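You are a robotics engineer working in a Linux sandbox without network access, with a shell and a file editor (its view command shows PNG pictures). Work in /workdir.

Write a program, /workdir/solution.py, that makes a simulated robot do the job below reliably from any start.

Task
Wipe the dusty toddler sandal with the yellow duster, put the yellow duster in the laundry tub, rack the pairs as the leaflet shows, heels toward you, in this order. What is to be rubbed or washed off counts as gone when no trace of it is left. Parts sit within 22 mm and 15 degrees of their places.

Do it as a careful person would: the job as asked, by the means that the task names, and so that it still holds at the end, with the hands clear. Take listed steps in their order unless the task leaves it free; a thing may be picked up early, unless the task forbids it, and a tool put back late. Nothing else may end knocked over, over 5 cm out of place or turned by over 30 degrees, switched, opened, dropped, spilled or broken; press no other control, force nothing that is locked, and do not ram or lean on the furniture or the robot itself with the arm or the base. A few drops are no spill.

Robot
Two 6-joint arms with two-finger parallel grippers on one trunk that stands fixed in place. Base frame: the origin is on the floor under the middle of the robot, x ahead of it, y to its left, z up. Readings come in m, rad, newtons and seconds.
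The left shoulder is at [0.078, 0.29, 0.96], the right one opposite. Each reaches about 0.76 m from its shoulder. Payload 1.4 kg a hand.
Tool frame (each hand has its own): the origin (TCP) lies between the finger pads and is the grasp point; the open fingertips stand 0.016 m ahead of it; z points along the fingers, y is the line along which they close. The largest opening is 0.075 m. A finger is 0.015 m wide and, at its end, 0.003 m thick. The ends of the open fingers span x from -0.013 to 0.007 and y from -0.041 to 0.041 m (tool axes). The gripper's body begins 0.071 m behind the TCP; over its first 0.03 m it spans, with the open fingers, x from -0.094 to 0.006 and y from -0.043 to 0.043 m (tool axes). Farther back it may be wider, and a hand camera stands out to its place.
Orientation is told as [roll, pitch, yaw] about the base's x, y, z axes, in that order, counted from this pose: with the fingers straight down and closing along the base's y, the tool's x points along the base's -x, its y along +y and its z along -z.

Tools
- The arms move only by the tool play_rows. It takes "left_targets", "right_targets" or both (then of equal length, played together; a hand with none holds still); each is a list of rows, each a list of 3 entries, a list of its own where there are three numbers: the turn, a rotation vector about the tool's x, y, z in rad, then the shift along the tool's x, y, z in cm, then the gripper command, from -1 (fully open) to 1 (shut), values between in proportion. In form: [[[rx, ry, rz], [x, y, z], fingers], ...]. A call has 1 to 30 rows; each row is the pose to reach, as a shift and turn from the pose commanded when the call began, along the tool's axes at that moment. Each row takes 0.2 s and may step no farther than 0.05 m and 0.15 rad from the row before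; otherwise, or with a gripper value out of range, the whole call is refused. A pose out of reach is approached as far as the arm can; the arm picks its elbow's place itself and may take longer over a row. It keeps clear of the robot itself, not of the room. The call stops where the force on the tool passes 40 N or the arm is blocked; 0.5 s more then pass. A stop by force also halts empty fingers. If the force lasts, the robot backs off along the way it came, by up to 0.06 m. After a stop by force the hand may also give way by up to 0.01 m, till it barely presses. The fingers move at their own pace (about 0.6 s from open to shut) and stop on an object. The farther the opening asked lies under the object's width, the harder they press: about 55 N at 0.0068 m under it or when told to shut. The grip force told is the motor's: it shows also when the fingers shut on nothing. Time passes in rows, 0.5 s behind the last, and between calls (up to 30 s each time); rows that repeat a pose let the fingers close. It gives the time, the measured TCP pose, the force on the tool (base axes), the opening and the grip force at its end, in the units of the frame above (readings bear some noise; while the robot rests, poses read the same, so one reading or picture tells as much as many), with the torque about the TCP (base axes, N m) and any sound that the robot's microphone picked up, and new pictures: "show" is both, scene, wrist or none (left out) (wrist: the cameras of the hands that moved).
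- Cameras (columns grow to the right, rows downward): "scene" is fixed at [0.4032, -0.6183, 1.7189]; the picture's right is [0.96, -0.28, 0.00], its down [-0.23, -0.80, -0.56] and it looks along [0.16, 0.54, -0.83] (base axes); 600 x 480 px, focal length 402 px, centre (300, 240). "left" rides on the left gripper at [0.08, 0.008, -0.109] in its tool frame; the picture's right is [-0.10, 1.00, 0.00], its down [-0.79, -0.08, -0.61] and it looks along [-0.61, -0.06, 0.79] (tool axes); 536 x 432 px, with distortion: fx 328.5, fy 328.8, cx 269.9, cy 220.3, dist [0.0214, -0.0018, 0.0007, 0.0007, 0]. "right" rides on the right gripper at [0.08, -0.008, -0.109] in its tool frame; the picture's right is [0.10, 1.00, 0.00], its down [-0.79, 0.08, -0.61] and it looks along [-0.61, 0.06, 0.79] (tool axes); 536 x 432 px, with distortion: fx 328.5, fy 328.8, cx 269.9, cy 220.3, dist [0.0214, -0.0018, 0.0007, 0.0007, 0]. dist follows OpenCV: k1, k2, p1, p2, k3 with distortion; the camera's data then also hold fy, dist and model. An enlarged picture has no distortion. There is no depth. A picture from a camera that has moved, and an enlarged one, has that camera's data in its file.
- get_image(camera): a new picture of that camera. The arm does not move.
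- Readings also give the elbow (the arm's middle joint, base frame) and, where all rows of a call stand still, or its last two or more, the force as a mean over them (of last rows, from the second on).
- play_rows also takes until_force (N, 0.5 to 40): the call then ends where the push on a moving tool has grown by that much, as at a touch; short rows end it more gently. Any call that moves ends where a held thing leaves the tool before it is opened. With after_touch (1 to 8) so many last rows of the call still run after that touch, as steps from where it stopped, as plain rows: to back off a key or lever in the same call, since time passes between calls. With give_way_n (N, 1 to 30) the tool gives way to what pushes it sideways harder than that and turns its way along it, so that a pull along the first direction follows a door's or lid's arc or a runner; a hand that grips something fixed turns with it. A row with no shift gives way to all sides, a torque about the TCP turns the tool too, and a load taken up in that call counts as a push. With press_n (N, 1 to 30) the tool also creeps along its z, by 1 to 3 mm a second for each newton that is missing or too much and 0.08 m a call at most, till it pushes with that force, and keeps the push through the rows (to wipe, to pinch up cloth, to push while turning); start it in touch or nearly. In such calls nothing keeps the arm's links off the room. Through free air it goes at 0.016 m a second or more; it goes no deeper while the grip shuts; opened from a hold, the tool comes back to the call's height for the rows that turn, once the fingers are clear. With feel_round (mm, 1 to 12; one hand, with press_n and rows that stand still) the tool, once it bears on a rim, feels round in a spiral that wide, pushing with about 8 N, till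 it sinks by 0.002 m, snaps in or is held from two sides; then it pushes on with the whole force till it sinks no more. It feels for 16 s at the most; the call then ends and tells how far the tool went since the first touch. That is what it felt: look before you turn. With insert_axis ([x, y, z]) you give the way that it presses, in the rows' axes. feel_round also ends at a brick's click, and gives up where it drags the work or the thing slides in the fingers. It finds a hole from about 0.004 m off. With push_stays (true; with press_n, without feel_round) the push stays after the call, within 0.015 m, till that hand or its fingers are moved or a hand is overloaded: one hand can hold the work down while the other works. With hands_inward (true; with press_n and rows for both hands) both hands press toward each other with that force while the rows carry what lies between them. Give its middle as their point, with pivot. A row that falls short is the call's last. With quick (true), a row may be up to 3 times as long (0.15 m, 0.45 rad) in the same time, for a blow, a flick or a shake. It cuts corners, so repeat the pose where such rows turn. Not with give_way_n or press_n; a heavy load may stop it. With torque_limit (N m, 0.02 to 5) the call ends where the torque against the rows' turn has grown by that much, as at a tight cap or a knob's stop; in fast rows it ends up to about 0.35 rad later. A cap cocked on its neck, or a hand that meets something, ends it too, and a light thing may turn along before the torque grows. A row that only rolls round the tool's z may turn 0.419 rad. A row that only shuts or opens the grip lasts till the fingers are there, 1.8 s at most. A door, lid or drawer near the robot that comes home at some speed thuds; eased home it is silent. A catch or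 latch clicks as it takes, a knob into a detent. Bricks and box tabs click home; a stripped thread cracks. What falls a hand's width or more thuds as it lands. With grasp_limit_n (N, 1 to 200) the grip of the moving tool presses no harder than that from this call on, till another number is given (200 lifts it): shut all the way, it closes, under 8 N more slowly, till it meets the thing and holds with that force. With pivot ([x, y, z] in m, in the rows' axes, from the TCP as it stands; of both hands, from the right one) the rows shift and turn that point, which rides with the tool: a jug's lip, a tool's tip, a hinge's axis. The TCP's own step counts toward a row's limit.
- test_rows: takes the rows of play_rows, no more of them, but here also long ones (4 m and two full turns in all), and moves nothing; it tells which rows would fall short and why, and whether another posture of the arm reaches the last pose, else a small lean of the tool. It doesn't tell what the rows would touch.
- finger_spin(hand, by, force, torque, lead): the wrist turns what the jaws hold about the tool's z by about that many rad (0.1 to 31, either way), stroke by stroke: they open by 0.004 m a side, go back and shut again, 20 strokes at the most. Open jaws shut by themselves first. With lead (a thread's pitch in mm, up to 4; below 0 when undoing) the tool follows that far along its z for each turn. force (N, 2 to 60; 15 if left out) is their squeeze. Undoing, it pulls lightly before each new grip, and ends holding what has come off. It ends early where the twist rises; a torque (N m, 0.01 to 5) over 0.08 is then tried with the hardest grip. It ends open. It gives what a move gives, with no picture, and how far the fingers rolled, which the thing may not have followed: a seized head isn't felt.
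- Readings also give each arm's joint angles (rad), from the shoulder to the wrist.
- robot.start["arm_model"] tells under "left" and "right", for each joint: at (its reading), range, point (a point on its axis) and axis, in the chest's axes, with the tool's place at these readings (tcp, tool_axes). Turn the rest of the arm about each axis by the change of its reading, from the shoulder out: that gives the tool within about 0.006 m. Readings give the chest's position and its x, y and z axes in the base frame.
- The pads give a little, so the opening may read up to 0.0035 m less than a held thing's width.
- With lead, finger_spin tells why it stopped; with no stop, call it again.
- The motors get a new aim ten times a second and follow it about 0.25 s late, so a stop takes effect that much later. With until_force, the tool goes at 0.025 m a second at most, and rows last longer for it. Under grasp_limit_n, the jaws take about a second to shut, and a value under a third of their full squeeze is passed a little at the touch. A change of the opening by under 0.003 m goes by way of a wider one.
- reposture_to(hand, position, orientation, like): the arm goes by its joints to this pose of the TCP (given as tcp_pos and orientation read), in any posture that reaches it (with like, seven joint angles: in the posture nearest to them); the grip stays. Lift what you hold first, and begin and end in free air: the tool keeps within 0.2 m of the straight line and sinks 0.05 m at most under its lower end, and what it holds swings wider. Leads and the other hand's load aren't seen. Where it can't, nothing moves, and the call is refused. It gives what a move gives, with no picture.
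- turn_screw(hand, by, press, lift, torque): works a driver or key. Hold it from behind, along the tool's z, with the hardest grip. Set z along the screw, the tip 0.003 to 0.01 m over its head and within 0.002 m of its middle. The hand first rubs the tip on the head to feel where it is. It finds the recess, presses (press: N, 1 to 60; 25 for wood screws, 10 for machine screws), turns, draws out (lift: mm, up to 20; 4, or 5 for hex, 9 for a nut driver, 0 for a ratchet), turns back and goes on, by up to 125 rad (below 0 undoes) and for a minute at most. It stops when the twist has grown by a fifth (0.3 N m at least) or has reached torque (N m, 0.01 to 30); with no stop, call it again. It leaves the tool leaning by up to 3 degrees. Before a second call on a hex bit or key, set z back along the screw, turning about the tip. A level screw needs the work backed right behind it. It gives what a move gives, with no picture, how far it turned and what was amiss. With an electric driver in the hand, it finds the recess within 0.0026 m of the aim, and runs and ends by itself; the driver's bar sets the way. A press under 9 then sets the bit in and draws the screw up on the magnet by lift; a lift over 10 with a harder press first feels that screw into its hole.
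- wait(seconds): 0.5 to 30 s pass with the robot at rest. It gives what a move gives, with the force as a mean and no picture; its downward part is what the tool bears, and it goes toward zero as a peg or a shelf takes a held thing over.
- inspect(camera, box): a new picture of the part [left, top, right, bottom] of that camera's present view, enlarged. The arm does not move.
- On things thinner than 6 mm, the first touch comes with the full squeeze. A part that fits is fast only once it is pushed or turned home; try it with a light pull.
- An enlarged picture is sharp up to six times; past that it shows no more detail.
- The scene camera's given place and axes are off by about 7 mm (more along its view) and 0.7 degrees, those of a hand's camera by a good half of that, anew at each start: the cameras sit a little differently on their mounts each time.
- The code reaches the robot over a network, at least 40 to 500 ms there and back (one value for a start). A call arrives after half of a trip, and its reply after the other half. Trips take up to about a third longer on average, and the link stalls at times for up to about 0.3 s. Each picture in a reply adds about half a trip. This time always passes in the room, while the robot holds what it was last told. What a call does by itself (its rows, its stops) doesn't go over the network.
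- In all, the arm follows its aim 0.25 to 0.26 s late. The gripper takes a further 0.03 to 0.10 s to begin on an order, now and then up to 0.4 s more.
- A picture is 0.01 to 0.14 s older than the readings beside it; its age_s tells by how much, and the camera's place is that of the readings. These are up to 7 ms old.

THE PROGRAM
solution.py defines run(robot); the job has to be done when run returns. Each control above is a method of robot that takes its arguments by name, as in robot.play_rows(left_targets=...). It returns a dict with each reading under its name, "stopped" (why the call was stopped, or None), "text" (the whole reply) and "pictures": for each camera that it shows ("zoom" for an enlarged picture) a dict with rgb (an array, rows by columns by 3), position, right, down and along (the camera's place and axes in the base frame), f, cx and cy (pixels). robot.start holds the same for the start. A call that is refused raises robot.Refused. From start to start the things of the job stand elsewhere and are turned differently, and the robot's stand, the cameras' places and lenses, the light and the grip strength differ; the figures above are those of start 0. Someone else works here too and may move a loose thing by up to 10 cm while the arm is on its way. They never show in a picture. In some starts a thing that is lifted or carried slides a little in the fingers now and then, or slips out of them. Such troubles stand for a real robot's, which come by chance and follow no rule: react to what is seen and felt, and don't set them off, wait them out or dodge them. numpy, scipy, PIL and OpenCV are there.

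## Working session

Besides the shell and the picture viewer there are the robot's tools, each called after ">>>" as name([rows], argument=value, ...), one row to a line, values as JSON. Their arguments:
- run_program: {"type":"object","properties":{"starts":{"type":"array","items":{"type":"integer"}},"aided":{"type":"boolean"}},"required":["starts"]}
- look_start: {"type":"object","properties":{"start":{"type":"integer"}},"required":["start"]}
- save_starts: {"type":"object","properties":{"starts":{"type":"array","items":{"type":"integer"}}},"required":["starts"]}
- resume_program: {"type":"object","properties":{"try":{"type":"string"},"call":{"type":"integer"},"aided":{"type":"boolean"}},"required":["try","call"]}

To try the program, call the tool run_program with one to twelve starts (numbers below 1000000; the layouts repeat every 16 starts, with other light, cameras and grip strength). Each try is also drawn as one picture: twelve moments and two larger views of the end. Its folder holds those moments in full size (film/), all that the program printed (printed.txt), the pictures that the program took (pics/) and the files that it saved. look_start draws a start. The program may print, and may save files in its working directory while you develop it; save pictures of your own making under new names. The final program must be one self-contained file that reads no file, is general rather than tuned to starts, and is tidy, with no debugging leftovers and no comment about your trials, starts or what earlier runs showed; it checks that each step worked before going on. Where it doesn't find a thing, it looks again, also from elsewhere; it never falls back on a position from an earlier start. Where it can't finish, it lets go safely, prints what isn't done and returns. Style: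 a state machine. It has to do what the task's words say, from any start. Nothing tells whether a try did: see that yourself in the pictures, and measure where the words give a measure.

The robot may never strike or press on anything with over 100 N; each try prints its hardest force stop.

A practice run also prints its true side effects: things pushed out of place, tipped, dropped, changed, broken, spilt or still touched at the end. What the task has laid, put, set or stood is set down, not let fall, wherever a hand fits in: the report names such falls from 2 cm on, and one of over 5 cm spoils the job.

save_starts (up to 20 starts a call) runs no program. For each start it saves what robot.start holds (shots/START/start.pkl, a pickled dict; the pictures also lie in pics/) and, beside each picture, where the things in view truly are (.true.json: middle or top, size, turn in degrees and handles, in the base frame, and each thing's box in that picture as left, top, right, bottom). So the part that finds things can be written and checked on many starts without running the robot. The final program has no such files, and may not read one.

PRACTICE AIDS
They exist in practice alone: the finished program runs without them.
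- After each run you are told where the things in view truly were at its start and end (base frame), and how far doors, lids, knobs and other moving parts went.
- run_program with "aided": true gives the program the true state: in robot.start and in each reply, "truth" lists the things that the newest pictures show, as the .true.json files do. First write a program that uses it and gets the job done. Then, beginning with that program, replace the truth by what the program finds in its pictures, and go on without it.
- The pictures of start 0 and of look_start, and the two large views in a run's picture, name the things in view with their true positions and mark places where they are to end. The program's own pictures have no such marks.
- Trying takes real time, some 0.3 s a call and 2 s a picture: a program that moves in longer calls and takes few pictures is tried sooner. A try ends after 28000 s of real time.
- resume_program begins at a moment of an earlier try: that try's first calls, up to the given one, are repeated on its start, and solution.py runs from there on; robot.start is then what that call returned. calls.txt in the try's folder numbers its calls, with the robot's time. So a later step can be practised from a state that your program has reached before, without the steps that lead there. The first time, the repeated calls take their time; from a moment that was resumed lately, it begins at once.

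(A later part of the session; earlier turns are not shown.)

```bash
cd /workdir && cat src/00_head.py src/05_things.py src/10_geometry.py src/20_shapes.py
```

```text
import copy
from collections import namedtuple
from enum import Enum, auto
from functools import cached_property

import cv2
import numpy as np
from scipy import ndimage
from scipy.interpolate import CubicSpline
from scipy.optimize import least_squares
from scipy.spatial.transform import Rotation

UP = np.array([0.0, 0.0, 1.0])
FINGERS_DOWN = np.diag([-1.0, 1.0, -1.0])
SIDES = {"left": 1.0, "right": -1.0}
FULL_OPENING = 0.075
deg = np.radians


# ---------------------------------------------------------------- the things of the job

TABLE = 0.74
RACK_TOP = 0.04

# A kind of shoe: curves round it from the sole up (see ring), the colours between them, its straps (see arch),
# its most telling colour, and how high above the sole the fingers take it.
Kind = namedtuple("Kind", "rings bands straps colour grip_height")
KINDS = {
    "clog": Kind(
        [(-67, 69, 21, 22, 25, 24, 0, 0, 0, 0, 3),
         (-71, 71, 24, 24, 28, 26, 12, 12, 12, 13, 15),
         (-70, 66, 23, 24, 26, 25, 21, 20, 22, 27, 31),
         (-71, 46, 21, 23, 25, 24, 24, 25, 26, 37, 43),
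         (-68, 24, 21, 22, 22, 20, 25, 25, 25, 33, 49)],
        ["pink", "pink", "pink", "pink", "lining"], [], "pink", 0.025),
    "sandal": Kind(
        [(-69, 69, 22, 21, 26, 25, 0, 0, 0, 0, 3),
         (-73, 72, 23, 22, 28, 24, 6, 6, 6, 6, 8),
         (-71, 72, 23, 23, 27, 26, 12, 14, 12, 10, 14),
         (-72, 70, 22, 22, 25, 23, 17, 17, 14, 12, 15)],
        ["tan", "tan", "footbed", "footbed"], [((6, 26, 12, 47), (25, 28, 12, 44)), ((33, 28, 13, 38), (50, 24, 13, 34))], "pink", 0.016),
    "trainer": Kind(
        [(-72, 67, 23, 20, 24, 19, 1, 0, 0, 1, 8),
         (-74, 72, 22, 21, 25, 22, 9, 8, 7, 8, 11),
         (-71, 72, 22, 19, 24, 23, 23, 22, 16, 11, 14),
         (-71, 65, 20, 20, 22, 20, 38, 36, 32, 26, 28),
         (-68, 27, 18, 19, 18, 12, 57, 50, 48, 46, 45),
         (-64, -11, 14, 18, 15, 13, 70, 61, 56, 59, 63)],
        ["white", "white", "blue", "blue", "blue", "black"], [], "blue", 0.04),
    "slip-on": Kind(
        [(-71, 68, 21, 19, 24, 19, 1, 0, 0, 1, 6),
         (-73, 72, 21, 19, 23, 22, 14, 17, 12, 10, 13),
         (-70, 66, 20, 19, 21, 19, 30, 28, 25, 22, 24),
         (-69, 34, 18, 18, 16, 12, 46, 44, 39, 34, 36),
         (-64, 7, 16, 17, 14, 12, 55, 46, 44, 41, 42)],
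        ["black", "red", "red", "red", "black"], [], "red", 0.03),
}

# The leaflet's steps in their order: kind, foot (1 left, -1 right), place to the left of the rack's middle.
LEAFLET = [("clog", 1, 0.255), ("clog", -1, 0.185), ("sandal", 1, 0.108), ("sandal", -1, 0.038),
           ("trainer", 1, -0.038), ("trainer", -1, -0.108), ("slip-on", 1, -0.185), ("slip-on", -1, -0.255)]
DUSTY = 2

# Colours in logarithmic red-green and blue-green contrast and brightness:
# hue (degrees), saturation, its spread, spread across the hue, brightness, its spread.
COLOURS = {
    "pink": (22, 0.26, 0.09, 0.04, 5.0, 0.5), "lining": (24, 0.32, 0.11, 0.03, 5.0, 0.45),
    "red": (12, 0.47, 0.11, 0.04, 4.3, 0.7), "blue": (121, 0.20, 0.07, 0.03, 4.1, 0.7),
    "footbed": (130, 0.13, 0.06, 0.025, 5.0, 0.4), "white": (-20, 0.03, 0.05, 0.035, 4.9, 0.6),
    "black": (20, 0.03, 0.07, 0.04, 3.3, 0.6), "tan": (-60, 0.33, 0.12, 0.07, 4.3, 0.8),
    "wood": (-27, 0.44, 0.18, 0.05, 4.7, 0.45), "aqua": (154, 0.5, 0.2, 0.06, 4.6, 0.6),
    "yellow": (-82, 2.0, 0.6, 0.12, 4.3, 0.5), "dust": (-65, 0.15, 0.1, 0.025, 5.1, 0.35),
    "table": (0, 0.0, 0.025, 0.028, 4.8, 0.6),
}
HUES = {name: number for number, name in enumerate(COLOURS)}


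# ---------------------------------------------------------------- geometry

def turn(vector):
    return Rotation.from_rotvec(vector).as_matrix()


def turn_vector(matrix):
    return Rotation.from_matrix(matrix).as_rotvec()


def about(axis, angle):
    """Rotation matrices about base axis 0, 1 or 2, for one angle or an array of them."""
    c, s = np.cos(angle), np.sin(angle)
    i, j = (axis + 1) % 3, (axis + 2) % 3
    m = np.zeros(np.shape(angle) + (3, 3))
    m[..., axis, axis] = 1
    m[..., i, i], m[..., j, j], m[..., j, i], m[..., i, j] = c, c, s, -s
    return m


def attitude(yaw, tilt, lean=0.0):
    """Tool axes: fingers down, leaned sideways, tilted forward, then turned to the yaw."""
    return about(2, yaw) @ about(1, -tilt) @ about(0, lean) @ FINGERS_DOWN


def wrap(angle):
    return (angle + np.pi) % (2 * np.pi) - np.pi


def grid(*axes):
    """All combinations of the values along the axes, one to a row."""
    return np.stack(np.meshgrid(*axes, indexing="ij"), -1).reshape(-1, len(axes))


def span(half, step):
    n = int(round(half / step))
    return np.arange(-n, n + 1) * step


def placed(points, pose):
    """Points of a thing's own frame, for the thing standing at pose (x, y, z, heading)."""
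    pose = np.asarray(pose, float)
    return points @ np.swapaxes(about(2, pose[..., 3]), -1, -2) + pose[..., None, :3]


def spot(point, pose):
    return placed(np.array([point], float), pose)[..., 0, :]


def unplaced(points, pose):
    return (points - pose[:3]) @ about(2, pose[3])


LEAST_BEND = 0.25


class Kinematics:
    """Closed-form model of one arm.

    A posture holds: azimuth, rise of the upper arm, elbow bend, wrist bend, wrist swing, roll.
    """

    def __init__(self, model, chest):
        used = [0, 1, 3, 4, 5, 6]
        points = np.array(model["point"])[used] + chest
        axes = np.array(model["axis"])[used]
        tcp, tool = np.array(model["tcp"]) + chest, np.array(model["tool_axes"]).T
        along = np.linalg.lstsq(np.stack([axes[4], -axes[5]], 1), points[5] - points[4], rcond=None)[0]
        wrist = points[4] + along[0] * axes[4]
        self.base = np.array([points[0, 0], points[0, 1], points[1, 2]])
        self.offset = np.linalg.norm(points[1] - self.base)
        self.links = [np.linalg.norm(b - a) for a, b in
                      ((points[1], points[2]), (points[2], points[3]), (points[3], wrist))]
        self.wrist = tool.T @ (wrist - tcp)
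        room = np.array(model["range"])[used] - np.array(model["at"])[used, None]
        now = self.posture(tcp, tool)
        self.low, self.high = now + room[:, 0], now + room[:, 1]
        self.low[0], self.high[0] = -deg(100), deg(100)
        self.low[1], self.high[1] = now[1] - room[1, 1], now[1] - room[1, 0]
        self.low[2] = LEAST_BEND
        for joint in (4, 5):
            self.high[joint] = (room[joint, 1] - room[joint, 0]) / 2
            self.low[joint] = -self.high[joint]

    def posture(self, position, axes):
        """The postures for tool poses; for those that are too far, with the elbow at its straightest."""
        upper, fore, hand = self.links
        wrist = position + axes @ self.wrist - self.base
        azimuth = np.arctan2(wrist[..., 1], wrist[..., 0])
        m = about(2, -azimuth) @ axes @ FINGERS_DOWN
        tilt = np.arctan2(-m[..., 0, 2], m[..., 2, 2])
        swing = -np.arcsin(np.clip(m[..., 1, 2], -1, 1))
        roll = np.arctan2(m[..., 1, 0], m[..., 1, 1])
        out = np.hypot(wrist[..., 0], wrist[..., 1]) - self.offset - hand * np.sin(tilt)
        high = wrist[..., 2] + hand * np.cos(tilt)
        reach = np.hypot(out, high)
        bend = np.arccos(np.clip((reach ** 2 - upper ** 2 - fore ** 2) / (2 * upper * fore), -1, np.cos(LEAST_BEND)))
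        rise = np.arctan2(high, out) + np.arctan2(fore * np.sin(bend), upper + fore * np.cos(bend))
        posture = np.stack([azimuth, rise, bend, rise - bend - tilt + np.pi / 2, swing, roll], -1)
        return posture

    def slack(self, position, axes):
        """The least room (rad) that any joint has left at these tool poses; with none they are out of reach."""
        posture = self.posture(position, axes)
        return np.minimum(posture - self.low, self.high - posture).min(-1)

    def chain(self, posture):
        """Shoulder, elbow, wrist joint, wrist centre and TCP of postures, and the tool's axes."""
        azimuth, rise, bend, wrist_bend, swing, roll = np.moveaxis(np.asarray(posture), -1, 0)
        out = about(2, azimuth)[..., 0]
        joints = [self.base + self.offset * out]
        for length, slope in zip(self.links, (rise, rise - bend, rise - bend - wrist_bend)):
            joints.append(joints[-1] + length * (np.cos(slope)[..., None] * out + np.sin(slope)[..., None] * UP))
        tilt = rise - bend - wrist_bend + np.pi / 2
        axes = about(2, azimuth) @ about(1, -tilt) @ about(0, swing) @ about(2, roll) @ FINGERS_DOWN
        joints.append(joints[-1] - axes @ self.wrist)
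        return np.stack(joints, -2), axes

    def pose(self, posture):
        joints, axes = self.chain(posture)
        return joints[..., -1, :], axes

    def sweep(self, start, end):
        """Tool poses on the way from one posture to another, all joints moving evenly and within their limits."""
        return self.pose(np.linspace(start, end, 41).clip(self.low + 0.02, self.high - 0.02))


# ---------------------------------------------------------------- what the things look like

def covered(view, points, triangles, gap=0.004):
    """Which points lie behind one of the triangles, as the camera sees them."""
    at, depth = view.project(points)
    corners, far = view.project(np.swapaxes(triangles, 0, 1))
    low, high, nearest = corners.min(0).T, corners.max(0).T, far.min(0)
    near = np.flatnonzero((high[0] > at[:, 0].min()) & (low[0] < at[:, 0].max()) & (high[1] > at[:, 1].min())
                          & (low[1] < at[:, 1].max()) & (nearest > 0.02))
    p, t = np.nonzero((at[:, :1] >= low[0, near]) & (at[:, :1] <= high[0, near]) & (at[:, 1:] >= low[1, near])
                      & (at[:, 1:] <= high[1, near]) & (nearest[near] < depth[:, None] - gap))
    arms = corners[:, near[t]] - at[p]
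    b, c = arms[[1, 2, 0]], arms[[2, 0, 1]]
    share = b[..., 0] * c[..., 1] - b[..., 1] * c[..., 0]
    share /= share.sum(0) + 1e-9
    hit = (share.min(0) > -1e-4) & ((share * far[:, near[t]]).sum(0) < depth[p] - gap)
    return np.bincount(p[hit], minlength=len(points)) > 0


class Shape:
    """A surface of four-cornered faces. Each sheet is a grid of points with a colour for each band."""

    def __init__(self, sheets):
        points, faces, colours, count = [], [], [], 0
        for sheet, bands in sheets:
            index = count + np.arange(sheet[..., 0].size).reshape(sheet.shape[:2])
            faces.append(np.stack([index[:-1, :-1], index[:-1, 1:], index[1:, 1:], index[1:, :-1]], -1).reshape(-1, 4))
            colours += [band for band in bands for _ in range(sheet.shape[1] - 1)]
            points.append(sheet.reshape(-1, 3))
            count += index.size
        self.points = np.vstack(points)
        self.radius = np.linalg.norm(self.points, axis=1).max()
        _, kept, same = np.unique(self.points.round(6) + 0.0, axis=0, return_index=True, return_inverse=True)
        self.faces = kept[same.ravel()][np.vstack(faces)]
        self.colours = np.array([HUES[colour] for colour in colours])
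        corners = self.points[self.faces]
        self.middles = corners.mean(1)
        self.normals = np.cross(corners[:, 2] - corners[:, 0], corners[:, 3] - corners[:, 1]) / 2
        self.triangles = np.vstack([corners[:, :3], corners[:, [0, 2, 3]]])
        sides = {}
        for number, face in enumerate(self.faces):
            for pair in zip(face, np.roll(face, 1)):
                if pair[0] != pair[1]:
                    sides.setdefault(tuple(sorted(pair)), []).append(number)
        self.edges = np.array(list(sides))
        self.sides = np.array([(f[0], f[-1]) for f in sides.values()])
        unit = self.normals / (np.linalg.norm(self.normals, axis=1, keepdims=True) + 1e-12)
        first, second = self.sides.T
        self.sharp = ((first == second) | (self.colours[first] != self.colours[second])
                      | ((unit[first] * unit[second]).sum(1) < 0.1)) & (self.colours[first] != HUES["table"])

    def marks(self, view, pose, others):
        """What shows of the shape at this pose: faces with their shares of the picture, and edges."""
        rays = unplaced(view.eye, pose) - self.middles
        facing = (rays * self.normals).sum(1) / np.linalg.norm(rays, axis=1) ** 3
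        outline = facing[self.sides[:, 0]] * facing[self.sides[:, 1]] < 0
        edges = self.edges[self.sharp | outline]
        points = placed(np.vstack([self.middles, self.points[edges].mean(1)]), pose)
        free = view.shows(points)
        if not free.any():
            return np.zeros(0, int), np.zeros(0), edges[:0]
        shown = ~covered(view, points, placed(self.triangles, pose))
        free &= shown & ~covered(view, points, others)
        count = len(facing)
        area = np.abs(facing) / (np.abs(facing) * shown[:count]).sum()
        return np.flatnonzero(free[:count]), area[free[:count]], edges[free[count:]]

    @cached_property
    def field(self):
        """Distances from the shape, taken as solid down to the ground: a grid's corner, its step, the values."""
        low, high = self.points.min(0) - 0.06, self.points.max(0) + 0.06
        low[2] = 0
        step = max(0.002, (high - low).max() / 240)
        size = np.ceil((high - low) / step).astype(int)
        tops = np.full(size[:2], -1, np.float32)
        corners = self.points[self.faces]
        for face in corners[np.argsort(corners[..., 2].max(1))]:
            cv2.fillConvexPoly(tops, ((face - low) / step).round().astype(np.int32)[:, 1::-1].copy(), face[:, 2].max())
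        above = np.arange(size[2]) * step > np.where(tops > 0, tops, -1)[..., None]
        return low, step, (ndimage.distance_transform_edt(above) * step).astype(np.float32)

    def distance(self, points):
        low, step, values = self.field
        index = np.clip(((points - low) / step + 0.5).astype(int), 0, np.array(values.shape) - 1)
        return values[index[..., 0], index[..., 1], index[..., 2]]


def ring(back, front, *sizes, count=28):
    """A closed curve round a shoe, from its ends, four half widths and five heights (mm, heel to toe)."""
    angle = np.linspace(0, 2 * np.pi, count + 1)
    along = (1 - np.cos(angle)) / 2
    stations = np.array([0.15, 0.4, 0.65, 0.85])
    width = CubicSpline(stations, sizes[:4] / (2 * np.sqrt(stations * (1 - stations))))(np.clip(along, 0.05, 0.95))
    height = CubicSpline(np.linspace(0, 1, 5), sizes[4:])(along)
    return np.stack([back + along * (front - back), -np.sin(angle) * width, height], -1) / 1000


def arch(along, half_width, foot, top):
    angle = np.linspace(0, np.pi, 11)
    return np.stack([np.full(11, along), half_width * np.cos(angle),
                     foot + (top - foot) * np.abs(np.sin(angle)) ** 0.8], -1) / 1000


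def shoe_shape(kind, foot):
    """The surface of a shoe, toe along x. A left shoe (foot 1) curves to the right, its mate to the left."""
    rings = np.array([ring(*row) for row in kind.rings])
    sheets = [(np.concatenate([rings, rings[-1:] * [1, 0, 1]]), kind.bands)]
    sheets += [(np.array([arch(*back), arch(*front)]), ["pink"]) for back, front in kind.straps]
    curve = CubicSpline(np.linspace(-0.075, 0.075, 6), np.array([0.3, 0.2, 1.2, 1.1, -1.0, -2.1]) / 1000)
    for sheet, _ in sheets:
        sheet[..., 1] += foot * curve(sheet[..., 0])
    return Shape(sheets)


def rack_shape():
    def band(profile, colour):
        return np.array([[(x, y, z) for x in np.linspace(-0.086, 0.075, 5)] for y, z in profile]), [colour]

    sheets = [band([(y - 0.0145, RACK_TOP), (y + 0.0145, RACK_TOP)], "wood") for y in span(0.285, 0.285 / 8)]
    for end in (1, -1):
        sheets.append(band([(end * 0.2995, RACK_TOP), (end * 0.2995, 0.031)], "wood"))
        sheets.append(band([(end * 0.3, 0.0), (end * 0.33, 0.0)], "table"))
    rail = ((0.075, RACK_TOP), (0.075, 0.062), (0.086, 0.062), (0.086, RACK_TOP))
    return Shape(sheets + [(np.array([[(x, y, z) for y in span(0.3, 0.05)] for x, z in rail]), ["wood"] * 3)])


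def tub_shape():
    angle = np.linspace(0, 2 * np.pi, 41)
    outline = np.stack([np.cos(angle), np.sin(angle), 0 * angle], -1)
    outline /= (outline ** 14).sum(1, keepdims=True) ** (1 / 14)
    levels = ((0.95, 0.0), (1.0, 0.044), (0.93, 0.004), (0.5, 0.004), (0.0, 0.004))
    return Shape([(np.array([outline * [0.097, 0.09, 0] * size + z * UP for size, z in levels]), ["aqua"] * 4)])


def block_shape(half_length, half_width, height, colour):
    """A rounded block, for things that only have to be kept clear of."""
    angle = np.linspace(0, 2 * np.pi, 25)
    outline = np.stack([np.cos(angle), np.sin(angle), 0 * angle], -1)
    outline *= [half_length, half_width, 0] / (outline ** 4).sum(1, keepdims=True) ** 0.25
    return Shape([(np.array([outline, outline + height * UP, 0 * outline + height * UP]), [colour] * 2)])
```

```bash
cd /workdir && cat src/30_vision.py src/40_scene.py
```

```text
# ---------------------------------------------------------------- reading pictures

NOTHING = np.zeros((0, 3, 3))


class View:
    """A picture and the camera that took it."""

    def __init__(self, picture):
        rgb, self.f = np.ascontiguousarray(picture["rgb"]), float(picture["f"])
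        self.centre = np.array([picture["cx"], picture["cy"]], float)
        self.eye = np.array(picture["position"], float)
        self.axes = Rotation.from_matrix(np.stack([picture[k] for k in ("right", "down", "along")], 1)).as_matrix()
        self.size = np.array(rgb.shape[1::-1])
        if picture.get("dist") is not None:
            lens = np.array([[self.f, 0, self.centre[0]], [0, picture["fy"], self.centre[1]], [0, 0, 1]])
            rgb = cv2.undistort(rgb, lens, np.array(picture["dist"]))
        self.rgb, self.slopes = rgb, {}
        red, green, blue = np.moveaxis(np.log(cv2.GaussianBlur(rgb.astype(np.float32), (0, 0), 0.7) + 12), -1, 0)
        self.tones = np.stack([red - green, blue - green, (red + green + blue) / 3], -1)
        tones = self.tones[::4, ::4].reshape(-1, 3)
        grey = tones[(np.abs(tones[:, :2]).max(1) < 0.15) & (tones[:, 2] < 5.5)]
        if len(grey) > 200:
            self.tones[..., :2] -= np.median(grey[:, :2], 0)
        self.likeness = self.colour_likeness()
        self.yellow = ndimage.binary_opening((self.likeness[HUES["yellow"]] > 0.5) & (self.tones[..., 1] < -0.7))
        self.hidden = cv2.dilate(self.yellow.astype(np.uint8), np.ones((5, 5)))
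        self.pivot = self.eye

    def project(self, points):
        local = (points - self.eye) @ self.axes
        depth = np.maximum(local[..., 2], 0.01)
        return self.centre + self.f * local[..., :2] / depth[..., None], depth

    def shows(self, points):
        at = self.project(points)[0].round().astype(int)
        inside = np.clip(at, 8, self.size - 9)
        return (at == inside).all(-1) & (self.hidden[inside[..., 1], inside[..., 0]] == 0)

    def onto(self, pixels, height):
        """Where the rays through these pixels meet a level plane."""
        rays = np.concatenate([(pixels - self.centre) / self.f, np.ones_like(pixels[..., :1])], -1) @ self.axes.T
        return self.eye + rays * ((height - self.eye[2]) / np.minimum(rays[..., 2], -1e-3))[..., None]

    def scale(self, point):
        return self.f / self.project(point)[1]

    def swayed(self, sway):
        """The same picture from a camera shifted by sway[:3] and turned by sway[3:] about the pivot."""
        other, tip = copy.copy(self), turn(sway[3:])
        other.eye, other.axes = self.pivot + sway[:3] + tip @ (self.eye - self.pivot), tip @ self.axes
        return other

    def unswayed(self, points, sways):
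        """Where the points would have to be to look as they do from each of the swayed cameras."""
        return self.pivot + (points - self.pivot - sways[:, None, :3]) @ turn(sways[:, 3:])

    def hide(self, triangles=NOTHING, balls=()):
        """Leave out of all matching what lies behind these triangles and balls (x, y, z, radius)."""
        for corners in self.project(triangles)[0].round().astype(np.int32):
            cv2.fillConvexPoly(self.hidden, corners, 1)
        for ball in balls:
            at = self.project(ball[:3])[0].clip(-1e6, 1e6).round().astype(int)
            cv2.circle(self.hidden, at.tolist(), int(ball[3] * self.scale(ball[:3])), 1, -1)

    def colour_likeness(self):
        """For each pixel and colour, how much it speaks for (up to 1) or against (down to -1) that colour."""
        red, blue, light = np.moveaxis(self.tones, -1, 0).copy()
        odds = []
        for hue, saturation, spread, across, brightness, bright_spread in COLOURS.values():
            c, s = float(np.cos(deg(hue))), float(np.sin(deg(hue)))
            off = 1 + (((c * red + s * blue - saturation) / spread) ** 2 + ((c * blue - s * red) / across) ** 2
                       + ((light - brightness) / bright_spread) ** 2) / 6
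            odds.append(0.01 + 1 / (spread * across * bright_spread * np.sqrt(off) * (off * off) ** 2))
        odds = np.array(odds)
        usual = (odds[HUES["table"]] + odds.mean(0)) / 2
        odds[HUES["footbed"]] += odds[HUES["dust"]]
        glare = self.rgb.min(2) > 240
        return np.clip(np.log(odds / usual) / 2.5, -1, 1) * (1 - 0.8 * glare.astype(np.float32))

    def colour(self, points, colours):
        """The likeness of the pixels at these points to the colours with these numbers."""
        at = self.project(points)[0].round().astype(int)
        inside = np.clip(at, 0, self.size - 1)
        return self.likeness[colours, inside[..., 1], inside[..., 0]] * (at == inside).all(-1)

    def edge(self, at, normals, blur):
        """How clearly (0 to 1) an edge with this normal runs through each pixel position."""
        level = max(0, int(round(2 * np.log2(blur / 0.7))))
        if level not in self.slopes:
            blur = 0.7 * 2 ** (level / 2)
            tones = cv2.GaussianBlur(self.tones * np.float32([2.2, 2.2, 1.7]), (0, 0), blur * 0.8) * (blur / 8)
            dx, dy = cv2.Sobel(tones, -1, 1, 0), cv2.Sobel(tones, -1, 0, 1)
            self.slopes[level] = np.stack([(dx * dx).sum(2), (dx * dy).sum(2), (dy * dy).sum(2)], -1)
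        xx, xy, yy = np.moveaxis(cv2.remap(self.slopes[level], at.astype(np.float32), None, cv2.INTER_LINEAR), -1, 0)
        across = xx * normals[:, 0] ** 2 + 2 * xy * normals[:, 0] * normals[:, 1] + yy * normals[:, 1] ** 2
        clear = np.maximum(np.sqrt(np.abs(across)) - np.sqrt(np.abs(xx + yy - across)), 0)
        return clear / (clear + 0.06)


Fit = namedtuple("Fit", "pose colour edges share")


def merit(fit):
    return fit.colour + 2 * fit.edges


class Pattern:
    """What a shape at a pose shows in a view, behind the triangles of other things."""

    def __init__(self, view, shape, pose, others=NOTHING):
        faces, self.areas, edges = shape.marks(view, pose, others)
        self.middles, self.colours = shape.middles[faces], shape.colours[faces]
        ends = view.project(placed(shape.points, pose))[0][edges]
        run = ends[:, 1] - ends[:, 0]
        self.lengths = np.linalg.norm(run, axis=1) + 1e-6
        self.normals = run[:, ::-1] * [-1, 1] / self.lengths[:, None]
        self.points = shape.points[edges].mean(1)
        self.usable = len(edges) > 10 and self.areas.sum() > 0.1
        self.scale = np.median(view.scale(placed(self.points, pose))) if self.usable else 0.0

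    def match(self, view, put, blur):
        """How well colours and edges (blurred by so many metres) agree with the picture, where `put` takes them."""
        colour = view.colour(put(self.middles), self.colours) @ self.areas
        edges = view.edge(view.project(put(self.points))[0], self.normals, blur * self.scale) @ self.lengths
        return colour, edges / self.lengths.sum()

    def rate(self, view, pose):
        if not self.usable:
            return Fit(pose, 0.0, 0.0, 0.0)
        colour, edges = self.match(view, lambda points: placed(points, pose[None]), 0.0007)
        return Fit(pose, colour[0] / self.areas.sum(), edges[0], self.areas.sum())

    def pulls(self, view, at, reach):
        """For each piece of edge, the way (mm) to the nearest clear edge in the picture, and its weight."""
        per_mm, steps = self.scale / 1000, span(reach, reach / 12)
        clear = view.edge(at + (steps * per_mm)[:, None, None] * self.normals, self.normals, 0.25 * reach * per_mm)
        best = (clear * np.exp(-1.4 * (steps / reach) ** 2)[:, None]).argmax(0)
        trust = clear[best, np.arange(len(best))] ** 2 / (1 + (3 * steps[best] / reach) ** 2)
        return steps[best], np.minimum(self.lengths / per_mm, 12) / 15 * trust


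def patterns(view, shapes, poses, others=NOTHING):
    solids = [placed(shape.triangles, pose) for shape, pose in zip(shapes, poses)]
    return [Pattern(view, shape, pose, np.vstack([others] + solids[:i] + solids[i + 1:]))
            for i, (shape, pose) in enumerate(zip(shapes, poses))]


def near_colour(view, colour, places, radius):
    """Those of a grid of places (rows, columns, xyz) that have a patch of the colour within the radius."""
    patch = ndimage.uniform_filter(view.colour(places + 0.03 * UP, HUES[colour]), 3) > 0.35
    step = np.linalg.norm(places[1, 0, :2] - places[0, 0, :2])
    return places[(ndimage.distance_transform_edt(~patch) * step <= radius) & view.shows(places) & patch.any()]


def search(view, shape, places, headings, others=NOTHING, count=6, apart=0.025):
    """The best rough matches of a shape among these places (x, y, z) and headings, no two of them alike."""
    found = [np.zeros((0, 5))]
    tiles = np.floor(places[:, :2] / 0.09)
    for tile in np.unique(tiles, axis=0):
        part = places[(tiles == tile).all(1)]
        for heading in headings:
            pattern = Pattern(view, shape, np.r_[part.mean(0), heading], others)
            if pattern.usable:
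                poses = np.c_[part, np.full(len(part), heading)]
                colour, edges = pattern.match(view, lambda points: placed(points, poses), 0.0035)
                found.append(np.c_[poses, colour + 2 * edges])
    found, best = np.vstack(found), []
    while len(best) < count and len(found):
        best.append(found[found[:, 4].argmax(), :4])
        found = found[(np.linalg.norm(found[:, :3] - best[-1][:3], axis=1) > apart)
                      | (np.cos(found[:, 3] - best[-1][3]) < 0.7)]
    return best


def adjust(view, shapes, poses, gives, sway_give, sway=np.zeros(6), others=NOTHING, reaches=(7, 5, 4, 3, 2, 1.5)):
    """Pull the edges of shapes onto those of the picture, looking so many mm far in turn; gives the sway and the fits.

    Each shape's outline may shift by about its entry in `gives`, and the camera may sway by about `sway_give`.
    """
    stiffness = np.concatenate([sway_give] + [[give, give, give / shape.radius] for shape, give in zip(shapes, gives)]) ** -2.0
    state = np.r_[sway, np.zeros(3 * len(shapes))]
    free = np.eye(4)[[0, 1, 3]]
    for number, reach in enumerate((*reaches, None)):
        camera, now = view.swayed(state[:6]), np.reshape(poses, (-1, 4)) + state[6:].reshape(-1, 3) @ free
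        if number % 3 == 0 or reach is None:
            seen = patterns(camera, shapes, now, others)
        if reach is None:
            return state[:6], [pattern.rate(camera, pose) for pattern, pose in zip(seen, now)]
        normal, pull = np.diag(stiffness), -stiffness * state
        cameras = [view.swayed(state[:6] + 1e-4 * unit) for unit in np.eye(6)]
        for i, pattern in enumerate(seen):
            if pattern.usable:
                points = placed(pattern.points, now[i])
                at = camera.project(points)[0]
                moved = [other.project(points)[0] for other in cameras]
                moved += list(camera.project(placed(pattern.points, now[i] + 1e-4 * free))[0])
                slopes = ((np.array(moved) - at) * pattern.normals).sum(2) * 1e7 / pattern.scale
                ways, weights = pattern.pulls(camera, at, reach)
                index = np.r_[0:6, 6 + 3 * i:9 + 3 * i]
                normal[np.ix_(index, index)] += (slopes * weights) @ slopes.T
                pull[index] += (slopes * weights) @ ways
        state += np.linalg.solve(normal, pull)


def refine(view, shape, pose, others=NOTHING, reaches=(7, 5, 4, 3, 2, 1.5)):
    """The fit of one shape near a pose, in the picture of a camera whose place is taken as given."""
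    return adjust(view, [shape], [pose], [0.03], np.full(6, 1e-6), others=others, reaches=reaches)[1][0]


def locate(view, shape, pose, others):
    """The best fit of a shape within a few centimetres of a pose, however it is turned."""
    places = pose[:3] + grid(span(0.03, 0.005), span(0.03, 0.005), [0])
    starts = [pose] + search(view, shape, places, pose[3] + deg(np.arange(0, 360, 15)), others, 4, 0.012)
    return max((refine(view, shape, start, others) for start in starts), key=merit)


def rough_sway(view, shapes, poses, sway_give):
    """About how far a camera is swayed from its given place, going by things at known poses."""
    random = np.random.default_rng(0)
    seen = [(pattern, pose) for pattern, pose in zip(patterns(view, shapes, poses), poses) if pattern.usable]
    sways = np.vstack([np.zeros(6), random.normal(size=(1500, 6)) * sway_give * 1.3])
    for blur, scatter in ((0.006, 0.35), (0.004, 0.2), (0.0025, 0.0)):
        scores = -0.01 * ((sways / sway_give) ** 2).sum(1)
        for pattern, pose in seen:
            colour, edges = pattern.match(view, lambda points: view.unswayed(placed(points, pose), sways), blur)
            scores += (colour / pattern.areas.sum() + 2 * edges) * min(1, pattern.lengths.sum() / 500)
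        best = sways[np.argsort(-scores)[:20]]
        sways = np.vstack([best, np.repeat(best, 30, 0) + random.normal(size=(600, 6)) * sway_give * scatter])
    return best[0]


def finger_cover(position, axes, width):
    """Triangles that stand for what the gripper hides from its own camera."""
    finger = np.array([(0.005, 0.002, 0.019), (-0.005, -0.001, 0.018), (-0.085, 0.0, -0.062), (0.007, 0.034, -0.062)])
    both = [(finger + [0, width / 2, 0]) * [1, side, 1] for side in (1, -1)]
    body = np.array([(0.007, 0.08, -0.06), (0.007, -0.08, -0.06), (-0.09, -0.08, -0.06), (-0.09, 0.08, -0.06)])
    return position + np.array([quad[corners] for quad in both + [body] for corners in ([0, 1, 2], [0, 2, 3])]) @ axes.T


def mount_error(view, position, axes, width):
    """How far (tool axes) a hand's camera sits from its given place, going by the fingers' edges in its picture."""
    lines = np.array([[(-45.5, 1.5, -29), (-5.5, 0, 16.5)], [(4.5, 3, 16.5), (6.5, 7, -14)], [(6.5, 7, -14), (6.5, 23, -51)]])
    lines = lines[[0, 0, 1, 2]] / 1000 + [0, width / 2, 0]
    lines = np.vstack([lines, lines * [1, -1, 1]])
    along = np.linspace(0.08, 0.92, 8)[:, None, None]
    points = position + (lines[:, 0] + along * (lines[:, 1] - lines[:, 0])).reshape(-1, 3) @ axes.T
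    run = np.tile(np.diff(view.project(position + lines @ axes.T)[0], axis=1)[:, 0], (8, 1))
    normals = run[:, ::-1] * [-1, 1] / np.linalg.norm(run, axis=1, keepdims=True)
    errors = grid(span(0.008, 0.001), span(0.009, 0.0005), span(0.006, 0.001))
    clear = view.edge(view.project(points - (errors @ axes.T)[:, None])[0], normals, 1.4).mean(1)
    return errors[(clear - 1000 * (errors ** 2).sum(1)).argmax()]


# ---------------------------------------------------------------- where the things are

class Trouble(Exception):
    """A step did not go as it should."""


class Thing:
    """A thing's shape and its pose (x, y, z, heading) as the scene camera has it; None while not known.

    `last_fit` is how it showed in the last survey. While it is `doubtful`, it needs a close look.
    """

    def __init__(self, name, shape):
        self.name, self.shape = name, shape
        self.put(None)

    def put(self, pose, doubtful=False):
        self.pose, self.doubtful, self.last_fit = pose, doubtful, None

    @property
    def solid(self):
        return placed(self.shape.triangles, self.pose)

    def distance(self, points):
        return self.shape.distance(unplaced(points, self.pose))


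class Shoe(Thing):
    def __init__(self, kind, foot, place):
        super().__init__(f"{'left' if foot > 0 else 'right'} {kind}", shoe_shape(KINDS[kind], foot))
        self.kind, self.foot, self.place, self.held = KINDS[kind], foot, place, False


def apart(pose, other):
    """How far two poses are from each other, counting a turn by what it does 5 cm from the middle."""
    return max(np.linalg.norm(pose[:2] - other[:2]), 0.05 * abs(wrap(pose[3] - other[3])))


class Scene:
    """Finds the things of the job in pictures, and keeps track of them."""

    def __init__(self, robot):
        self.robot = robot
        self.camera = View(robot.start["pictures"]["scene"])
        self.rack, self.tub = Thing("rack", rack_shape()), Thing("tub", tub_shape())
        self.leaflet = Thing("leaflet", block_shape(0.1, 0.36, 0.26, "white"))
        self.duster = Thing("duster", block_shape(0.06, 0.06, 0.03, "yellow"))
        self.shoes = [Shoe(*step) for step in LEAFLET]
        self.sandal = self.shoes[DUSTY]
        self.cloth = np.zeros((0, 3))
        self.ground = np.zeros((0, 2))
        self.cover = np.zeros((0, 4))
        self.views = []

    def known(self, *but):
        """The things with a modelled look whose poses are known."""
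        return [t for t in (self.rack, self.tub, *self.shoes) if t.pose is not None and t not in but]

    def obstacles(self, *but):
        return self.known(*but) + [t for t in (self.leaflet, self.duster) if t.pose is not None and t not in but]

    def solids(self, *but):
        return np.vstack([NOTHING] + [thing.solid for thing in self.known(*but)])

    def missing(self):
        return [shoe for shoe in self.shoes if shoe.pose is None and not shoe.held]

    def pair(self, shoe):
        return [mate for mate in self.shoes if mate.kind is shoe.kind]

    def goal(self, shoe):
        return np.r_[spot((-0.0034, shoe.place, RACK_TOP), self.rack.pose), self.rack.pose[3]]

    def racked(self, shoe, shift=0.012, twist=deg(8)):
        if shoe.pose is None:
            return False
        miss = shoe.pose - self.goal(shoe)
        return np.linalg.norm(miss[:3]) < shift and abs(wrap(miss[3])) < twist

    def floor(self, points):
        """The height of what bears a thing at these places: the rack, the tub or the table."""
        height = np.full(points.shape[:-1], TABLE)
        for thing, half, top in ((self.rack, (0.086, 0.3), RACK_TOP), (self.tub, (0.09, 0.083), 0.004)):
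            if thing.pose is not None:
                height[(np.abs(unplaced(points, thing.pose)[..., :2]) < half).all(-1)] += top
        return height

    def on_table(self, points):
        """Which of the points lie among the places where things have stood, and so surely over the table."""
        sides = np.roll(self.ground, -1, 0) - self.ground
        arms = points[..., None, :2] - self.ground
        return (sides[:, 0] * arms[..., 1] - sides[:, 1] * arms[..., 0] >= 0).all(-1)

    def places(self, xs, ys):
        """A grid of places given in the rack's axes, each at the height of what lies there."""
        places = placed(grid(xs, ys, [0.0]), self.rack.pose)
        places[:, 2] = self.floor(places)
        return places.reshape(len(xs), len(ys), 3)

    def vacant(self, points, margin):
        free = np.ones(len(points), bool)
        for shoe in self.known(self.rack, self.tub):
            free &= shoe.distance(points) > margin
        return free

    def zoom(self, points):
        """An enlarged picture of the part of the scene that holds these points, without what the arms cover."""
        at, full = self.camera.project(points)[0], self.camera.size
        size = np.ceil(full * np.clip((np.ptp(at, axis=0) / full).max(), 1 / 7, 1)).astype(int)
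        corner = np.clip((at.min(0) + at.max(0) - size) / 2, 0, full - size).astype(int)
        reply = self.robot.inspect(camera="scene", box=[*corner.tolist(), *(corner + size).tolist()])
        view = View(reply["pictures"]["zoom"])
        view.hide(balls=self.cover)
        return view

    def close_up(self, pose):
        return self.zoom(pose[:3] + grid([-0.09, 0.09], [-0.09, 0.09], [0.0, 0.05]))

    def best_view(self, pose):
        return min(self.views, key=lambda view: np.abs(view.project(pose[:3] + 0.02 * UP)[0] / view.size - 0.5).max())

    def survey(self, cover):
        """Look at the whole table past the balls that cover the arms; note the things that look changed."""
        self.cover = cover
        if self.rack.pose is None:
            self.find_rack()
        self.views = [self.zoom(placed(grid([-0.3, 0.08], [-0.06 * end, 0.6 * end], [0.0, 0.07]), self.rack.pose))
                      for end in (1, -1)]
        self.follow_rack()
        self.find_duster(self.views)
        for thing in self.known(self.rack):
            fit = refine(self.best_view(thing.pose), thing.shape, thing.pose, self.solids(thing))
            if fit.share > 0.5:
                before = thing.last_fit or fit
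                thing.doubtful |= merit(fit) < merit(before) - 0.5 or merit(fit) > 1.3 and apart(fit.pose, before.pose) > 0.012
                thing.last_fit = fit
        if self.tub.pose is None or self.tub.doubtful:
            self.find_tub(self.views)

    def find_rack(self):
        view = View(self.robot.get_image(camera="scene")["pictures"]["scene"])
        xs, ys = np.arange(0.35, 1.0, 0.008), span(0.45, 0.008)
        places = near_colour(view, "wood", grid(xs, ys, [TABLE]).reshape(len(xs), -1, 3), 0.01)
        starts = search(view, self.rack.shape, places, deg(span(24, 3)), count=4, apart=0.02)
        fit = max((refine(view, self.rack.shape, pose) for pose in starts), key=merit, default=None)
        if fit is None or merit(fit) < 1.4:
            raise Trouble("the rack is not to be seen")
        self.rack.pose, self.leaflet.pose = fit.pose, None

    def follow_rack(self):
        """Fit the rack in both views. Its slats repeat, so the poses one slat to each side are tried too."""
        tries = []
        for slats in (0, 1, -1):
            start = np.r_[spot((0, 0.0356 * slats, 0), self.rack.pose), self.rack.pose[3]]
            fits = [refine(view, self.rack.shape, start, self.solids(self.rack)) for view in self.views]
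            tries.append(np.average([np.r_[fit.pose, merit(fit)] for fit in fits], 0, [fit.share + 1e-6 for fit in fits]))
            if self.leaflet.pose is not None and apart(tries[0], self.rack.pose) < 0.004:
                return
        best = max(tries, key=lambda row: row[4])
        if best[4] < 1.2:
            self.rack.pose = None
            raise Trouble("the rack is not where it was")
        self.rack.pose, self.leaflet.pose = best[:4], np.r_[spot((0.225, 0, 0), best[:4]), best[3]]

    def find_duster(self, views):
        """The duster is the largest yellow patch; `cloth` holds points of it."""
        patches = []
        for view in views:
            labels, count = ndimage.label(view.yellow)
            for label in np.flatnonzero(np.bincount(labels.ravel())[1:] > 80) + 1:
                pixels = np.argwhere(labels == label)[::3, ::-1].astype(float)
                height = np.median(self.floor(view.onto(pixels, TABLE + 0.03))) + 0.013
                points = view.onto(pixels, height)
                if np.linalg.norm(points.mean(0) - self.rack.pose[:3]) < 0.75:
                    patches.append((len(points) / view.scale(points.mean(0)) ** 2, points))
        self.cloth = max(patches, key=lambda patch: patch[0], default=(0, np.zeros((0, 3))))[1]
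        self.duster.pose = np.r_[self.cloth.mean(0) - 0.013 * UP, 0.0] if len(self.cloth) else None

    def find_tub(self, views):
        fits = []
        for view in views:
            places = near_colour(view, "aqua", self.places(span(0.3, 0.01), span(0.7, 0.01)), 0.07)
            starts = search(view, self.tub.shape, places[places[:, 2] == TABLE], deg(np.arange(-80, 91, 10)), count=4)
            fits += [refine(view, self.tub.shape, pose, self.solids(self.tub)) for pose in starts]
        fit = max((fit for fit in fits if fit.share > 0.3 and merit(fit) > 1.3), key=merit, default=None)
        self.tub.put(fit.pose if fit else self.tub.pose)

    def find_shoes(self, views):
        """Search for the missing shoes, taking the clearest first. Gives those that were found."""
        missing = self.missing()
        places = self.places(np.arange(-0.34, 0.2, 0.007), span(0.68, 0.007))
        for _ in range(2):
            fits = []
            for shoe in self.missing():
                if shoe.foot < 0 and self.pair(shoe)[0] in self.missing():
                    continue
                for view in views:
                    near = near_colour(view, shoe.kind.colour, places, 0.035)
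                    near = near[self.vacant(near, 0.012)]
                    starts = search(view, shoe.shape, near, deg(np.arange(0, 360, 15)), self.solids())
                    fits += [(refine(view, shoe.shape, pose, self.solids()), shoe.kind) for pose in starts]
            for fit, kind in sorted(fits, key=lambda pair: -merit(pair[0]) - 0.3 * pair[0].share):
                shoe = next((shoe for shoe in self.missing() if shoe.kind is kind), None)
                spine = placed(grid(span(0.05, 0.025), [0], [0.02]), fit.pose)
                if shoe and merit(fit) > 1.25 and fit.share > 0.35 and self.vacant(spine, 0.008).all():
                    shoe.put(fit.pose)
        return [shoe for shoe in missing if shoe.pose is not None]

    def search(self):
        """Find the missing shoes in the latest views of the scene camera, and fit each in a close-up."""
        for shoe in self.find_shoes(self.views):
            fit = locate(self.close_up(shoe.pose), shoe.shape, shoe.pose, self.solids(shoe))
            shoe.put(fit.pose, merit(fit) < 1.6 or fit.share < 0.6)

    def mark_ground(self):
        feet = [placed(thing.shape.points * 0.9, thing.pose)[:, :2] for thing in self.known()]
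        self.ground = cv2.convexHull(np.vstack(feet + [self.ground]).astype(np.float32))[:, 0]

    def dust(self, view):
        """How much yellower than the bare footbed its rear and its front half are; None where they do not show."""
        def blueness(station, half_length, half_width):
            points = placed(grid(station + span(half_length, 0.001), span(half_width, 0.001), [0.0155]), self.sandal.pose)
            seen = view.shows(points) & ~covered(view, points, self.solids())
            at = view.project(points[seen])[0].round().astype(int)
            return np.mean(view.tones[at[:, 1], at[:, 0], :2] @ [-1, 1]) if seen.mean() > 0.4 else np.nan

        bare = np.fmax(blueness(-0.068, 0.002, 0.006), blueness(0.0, 0.003, 0.012))
        dust = bare - np.array([blueness(-0.05, 0.01, 0.014), blueness(-0.024, 0.009, 0.014)])
        return None if np.isnan(dust).any() else dust

    def duster_in_tub(self, margin):
        inside = np.abs(unplaced(self.cloth, self.tub.pose)[:, :2]) < np.array([0.097, 0.09]) + margin
        return inside.all(1).mean() > 0.8

    def sight(self, arm, subject=None):
        """Look through a hand's camera. Corrects the arm's place by the things in view, and fits the subject.

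        Gives the corrected view and the fits of the things.
        """
        give = np.array([0.012, 0.012, 0.005, 0.035, 0.035, 0.035] if arm.mount is None else [0.004] * 3 + [0.02] * 3)
        view = arm.photograph()
        things = [t for t in self.known(subject) if view.shows(placed(t.shape.middles, t.pose)).mean() > 0.1]
        shapes, poses = [t.shape for t in things], [t.pose for t in things]
        gives = [0.0005 if t is self.rack else 0.003 for t in things]
        unsure = [subject] if subject else []
        sway = rough_sway(view, shapes + [t.shape for t in unsure], poses + [t.pose for t in unsure], give)
        if subject:
            sway = adjust(view, shapes, poses, gives, give, sway, subject.solid)[0]
            fit = locate(view.swayed(sway), subject.shape, subject.pose, self.solids(subject))
            shapes, poses, gives = shapes + [subject.shape], poses + [fit.pose], gives + [0.01]
        sway, fits = adjust(view, shapes, poses, gives, give, sway, reaches=(5, 4, 3, 2, 2, 1.5))
        arm.correct(sway)
        return view.swayed(sway), dict(zip(things + unsure, fits))
```

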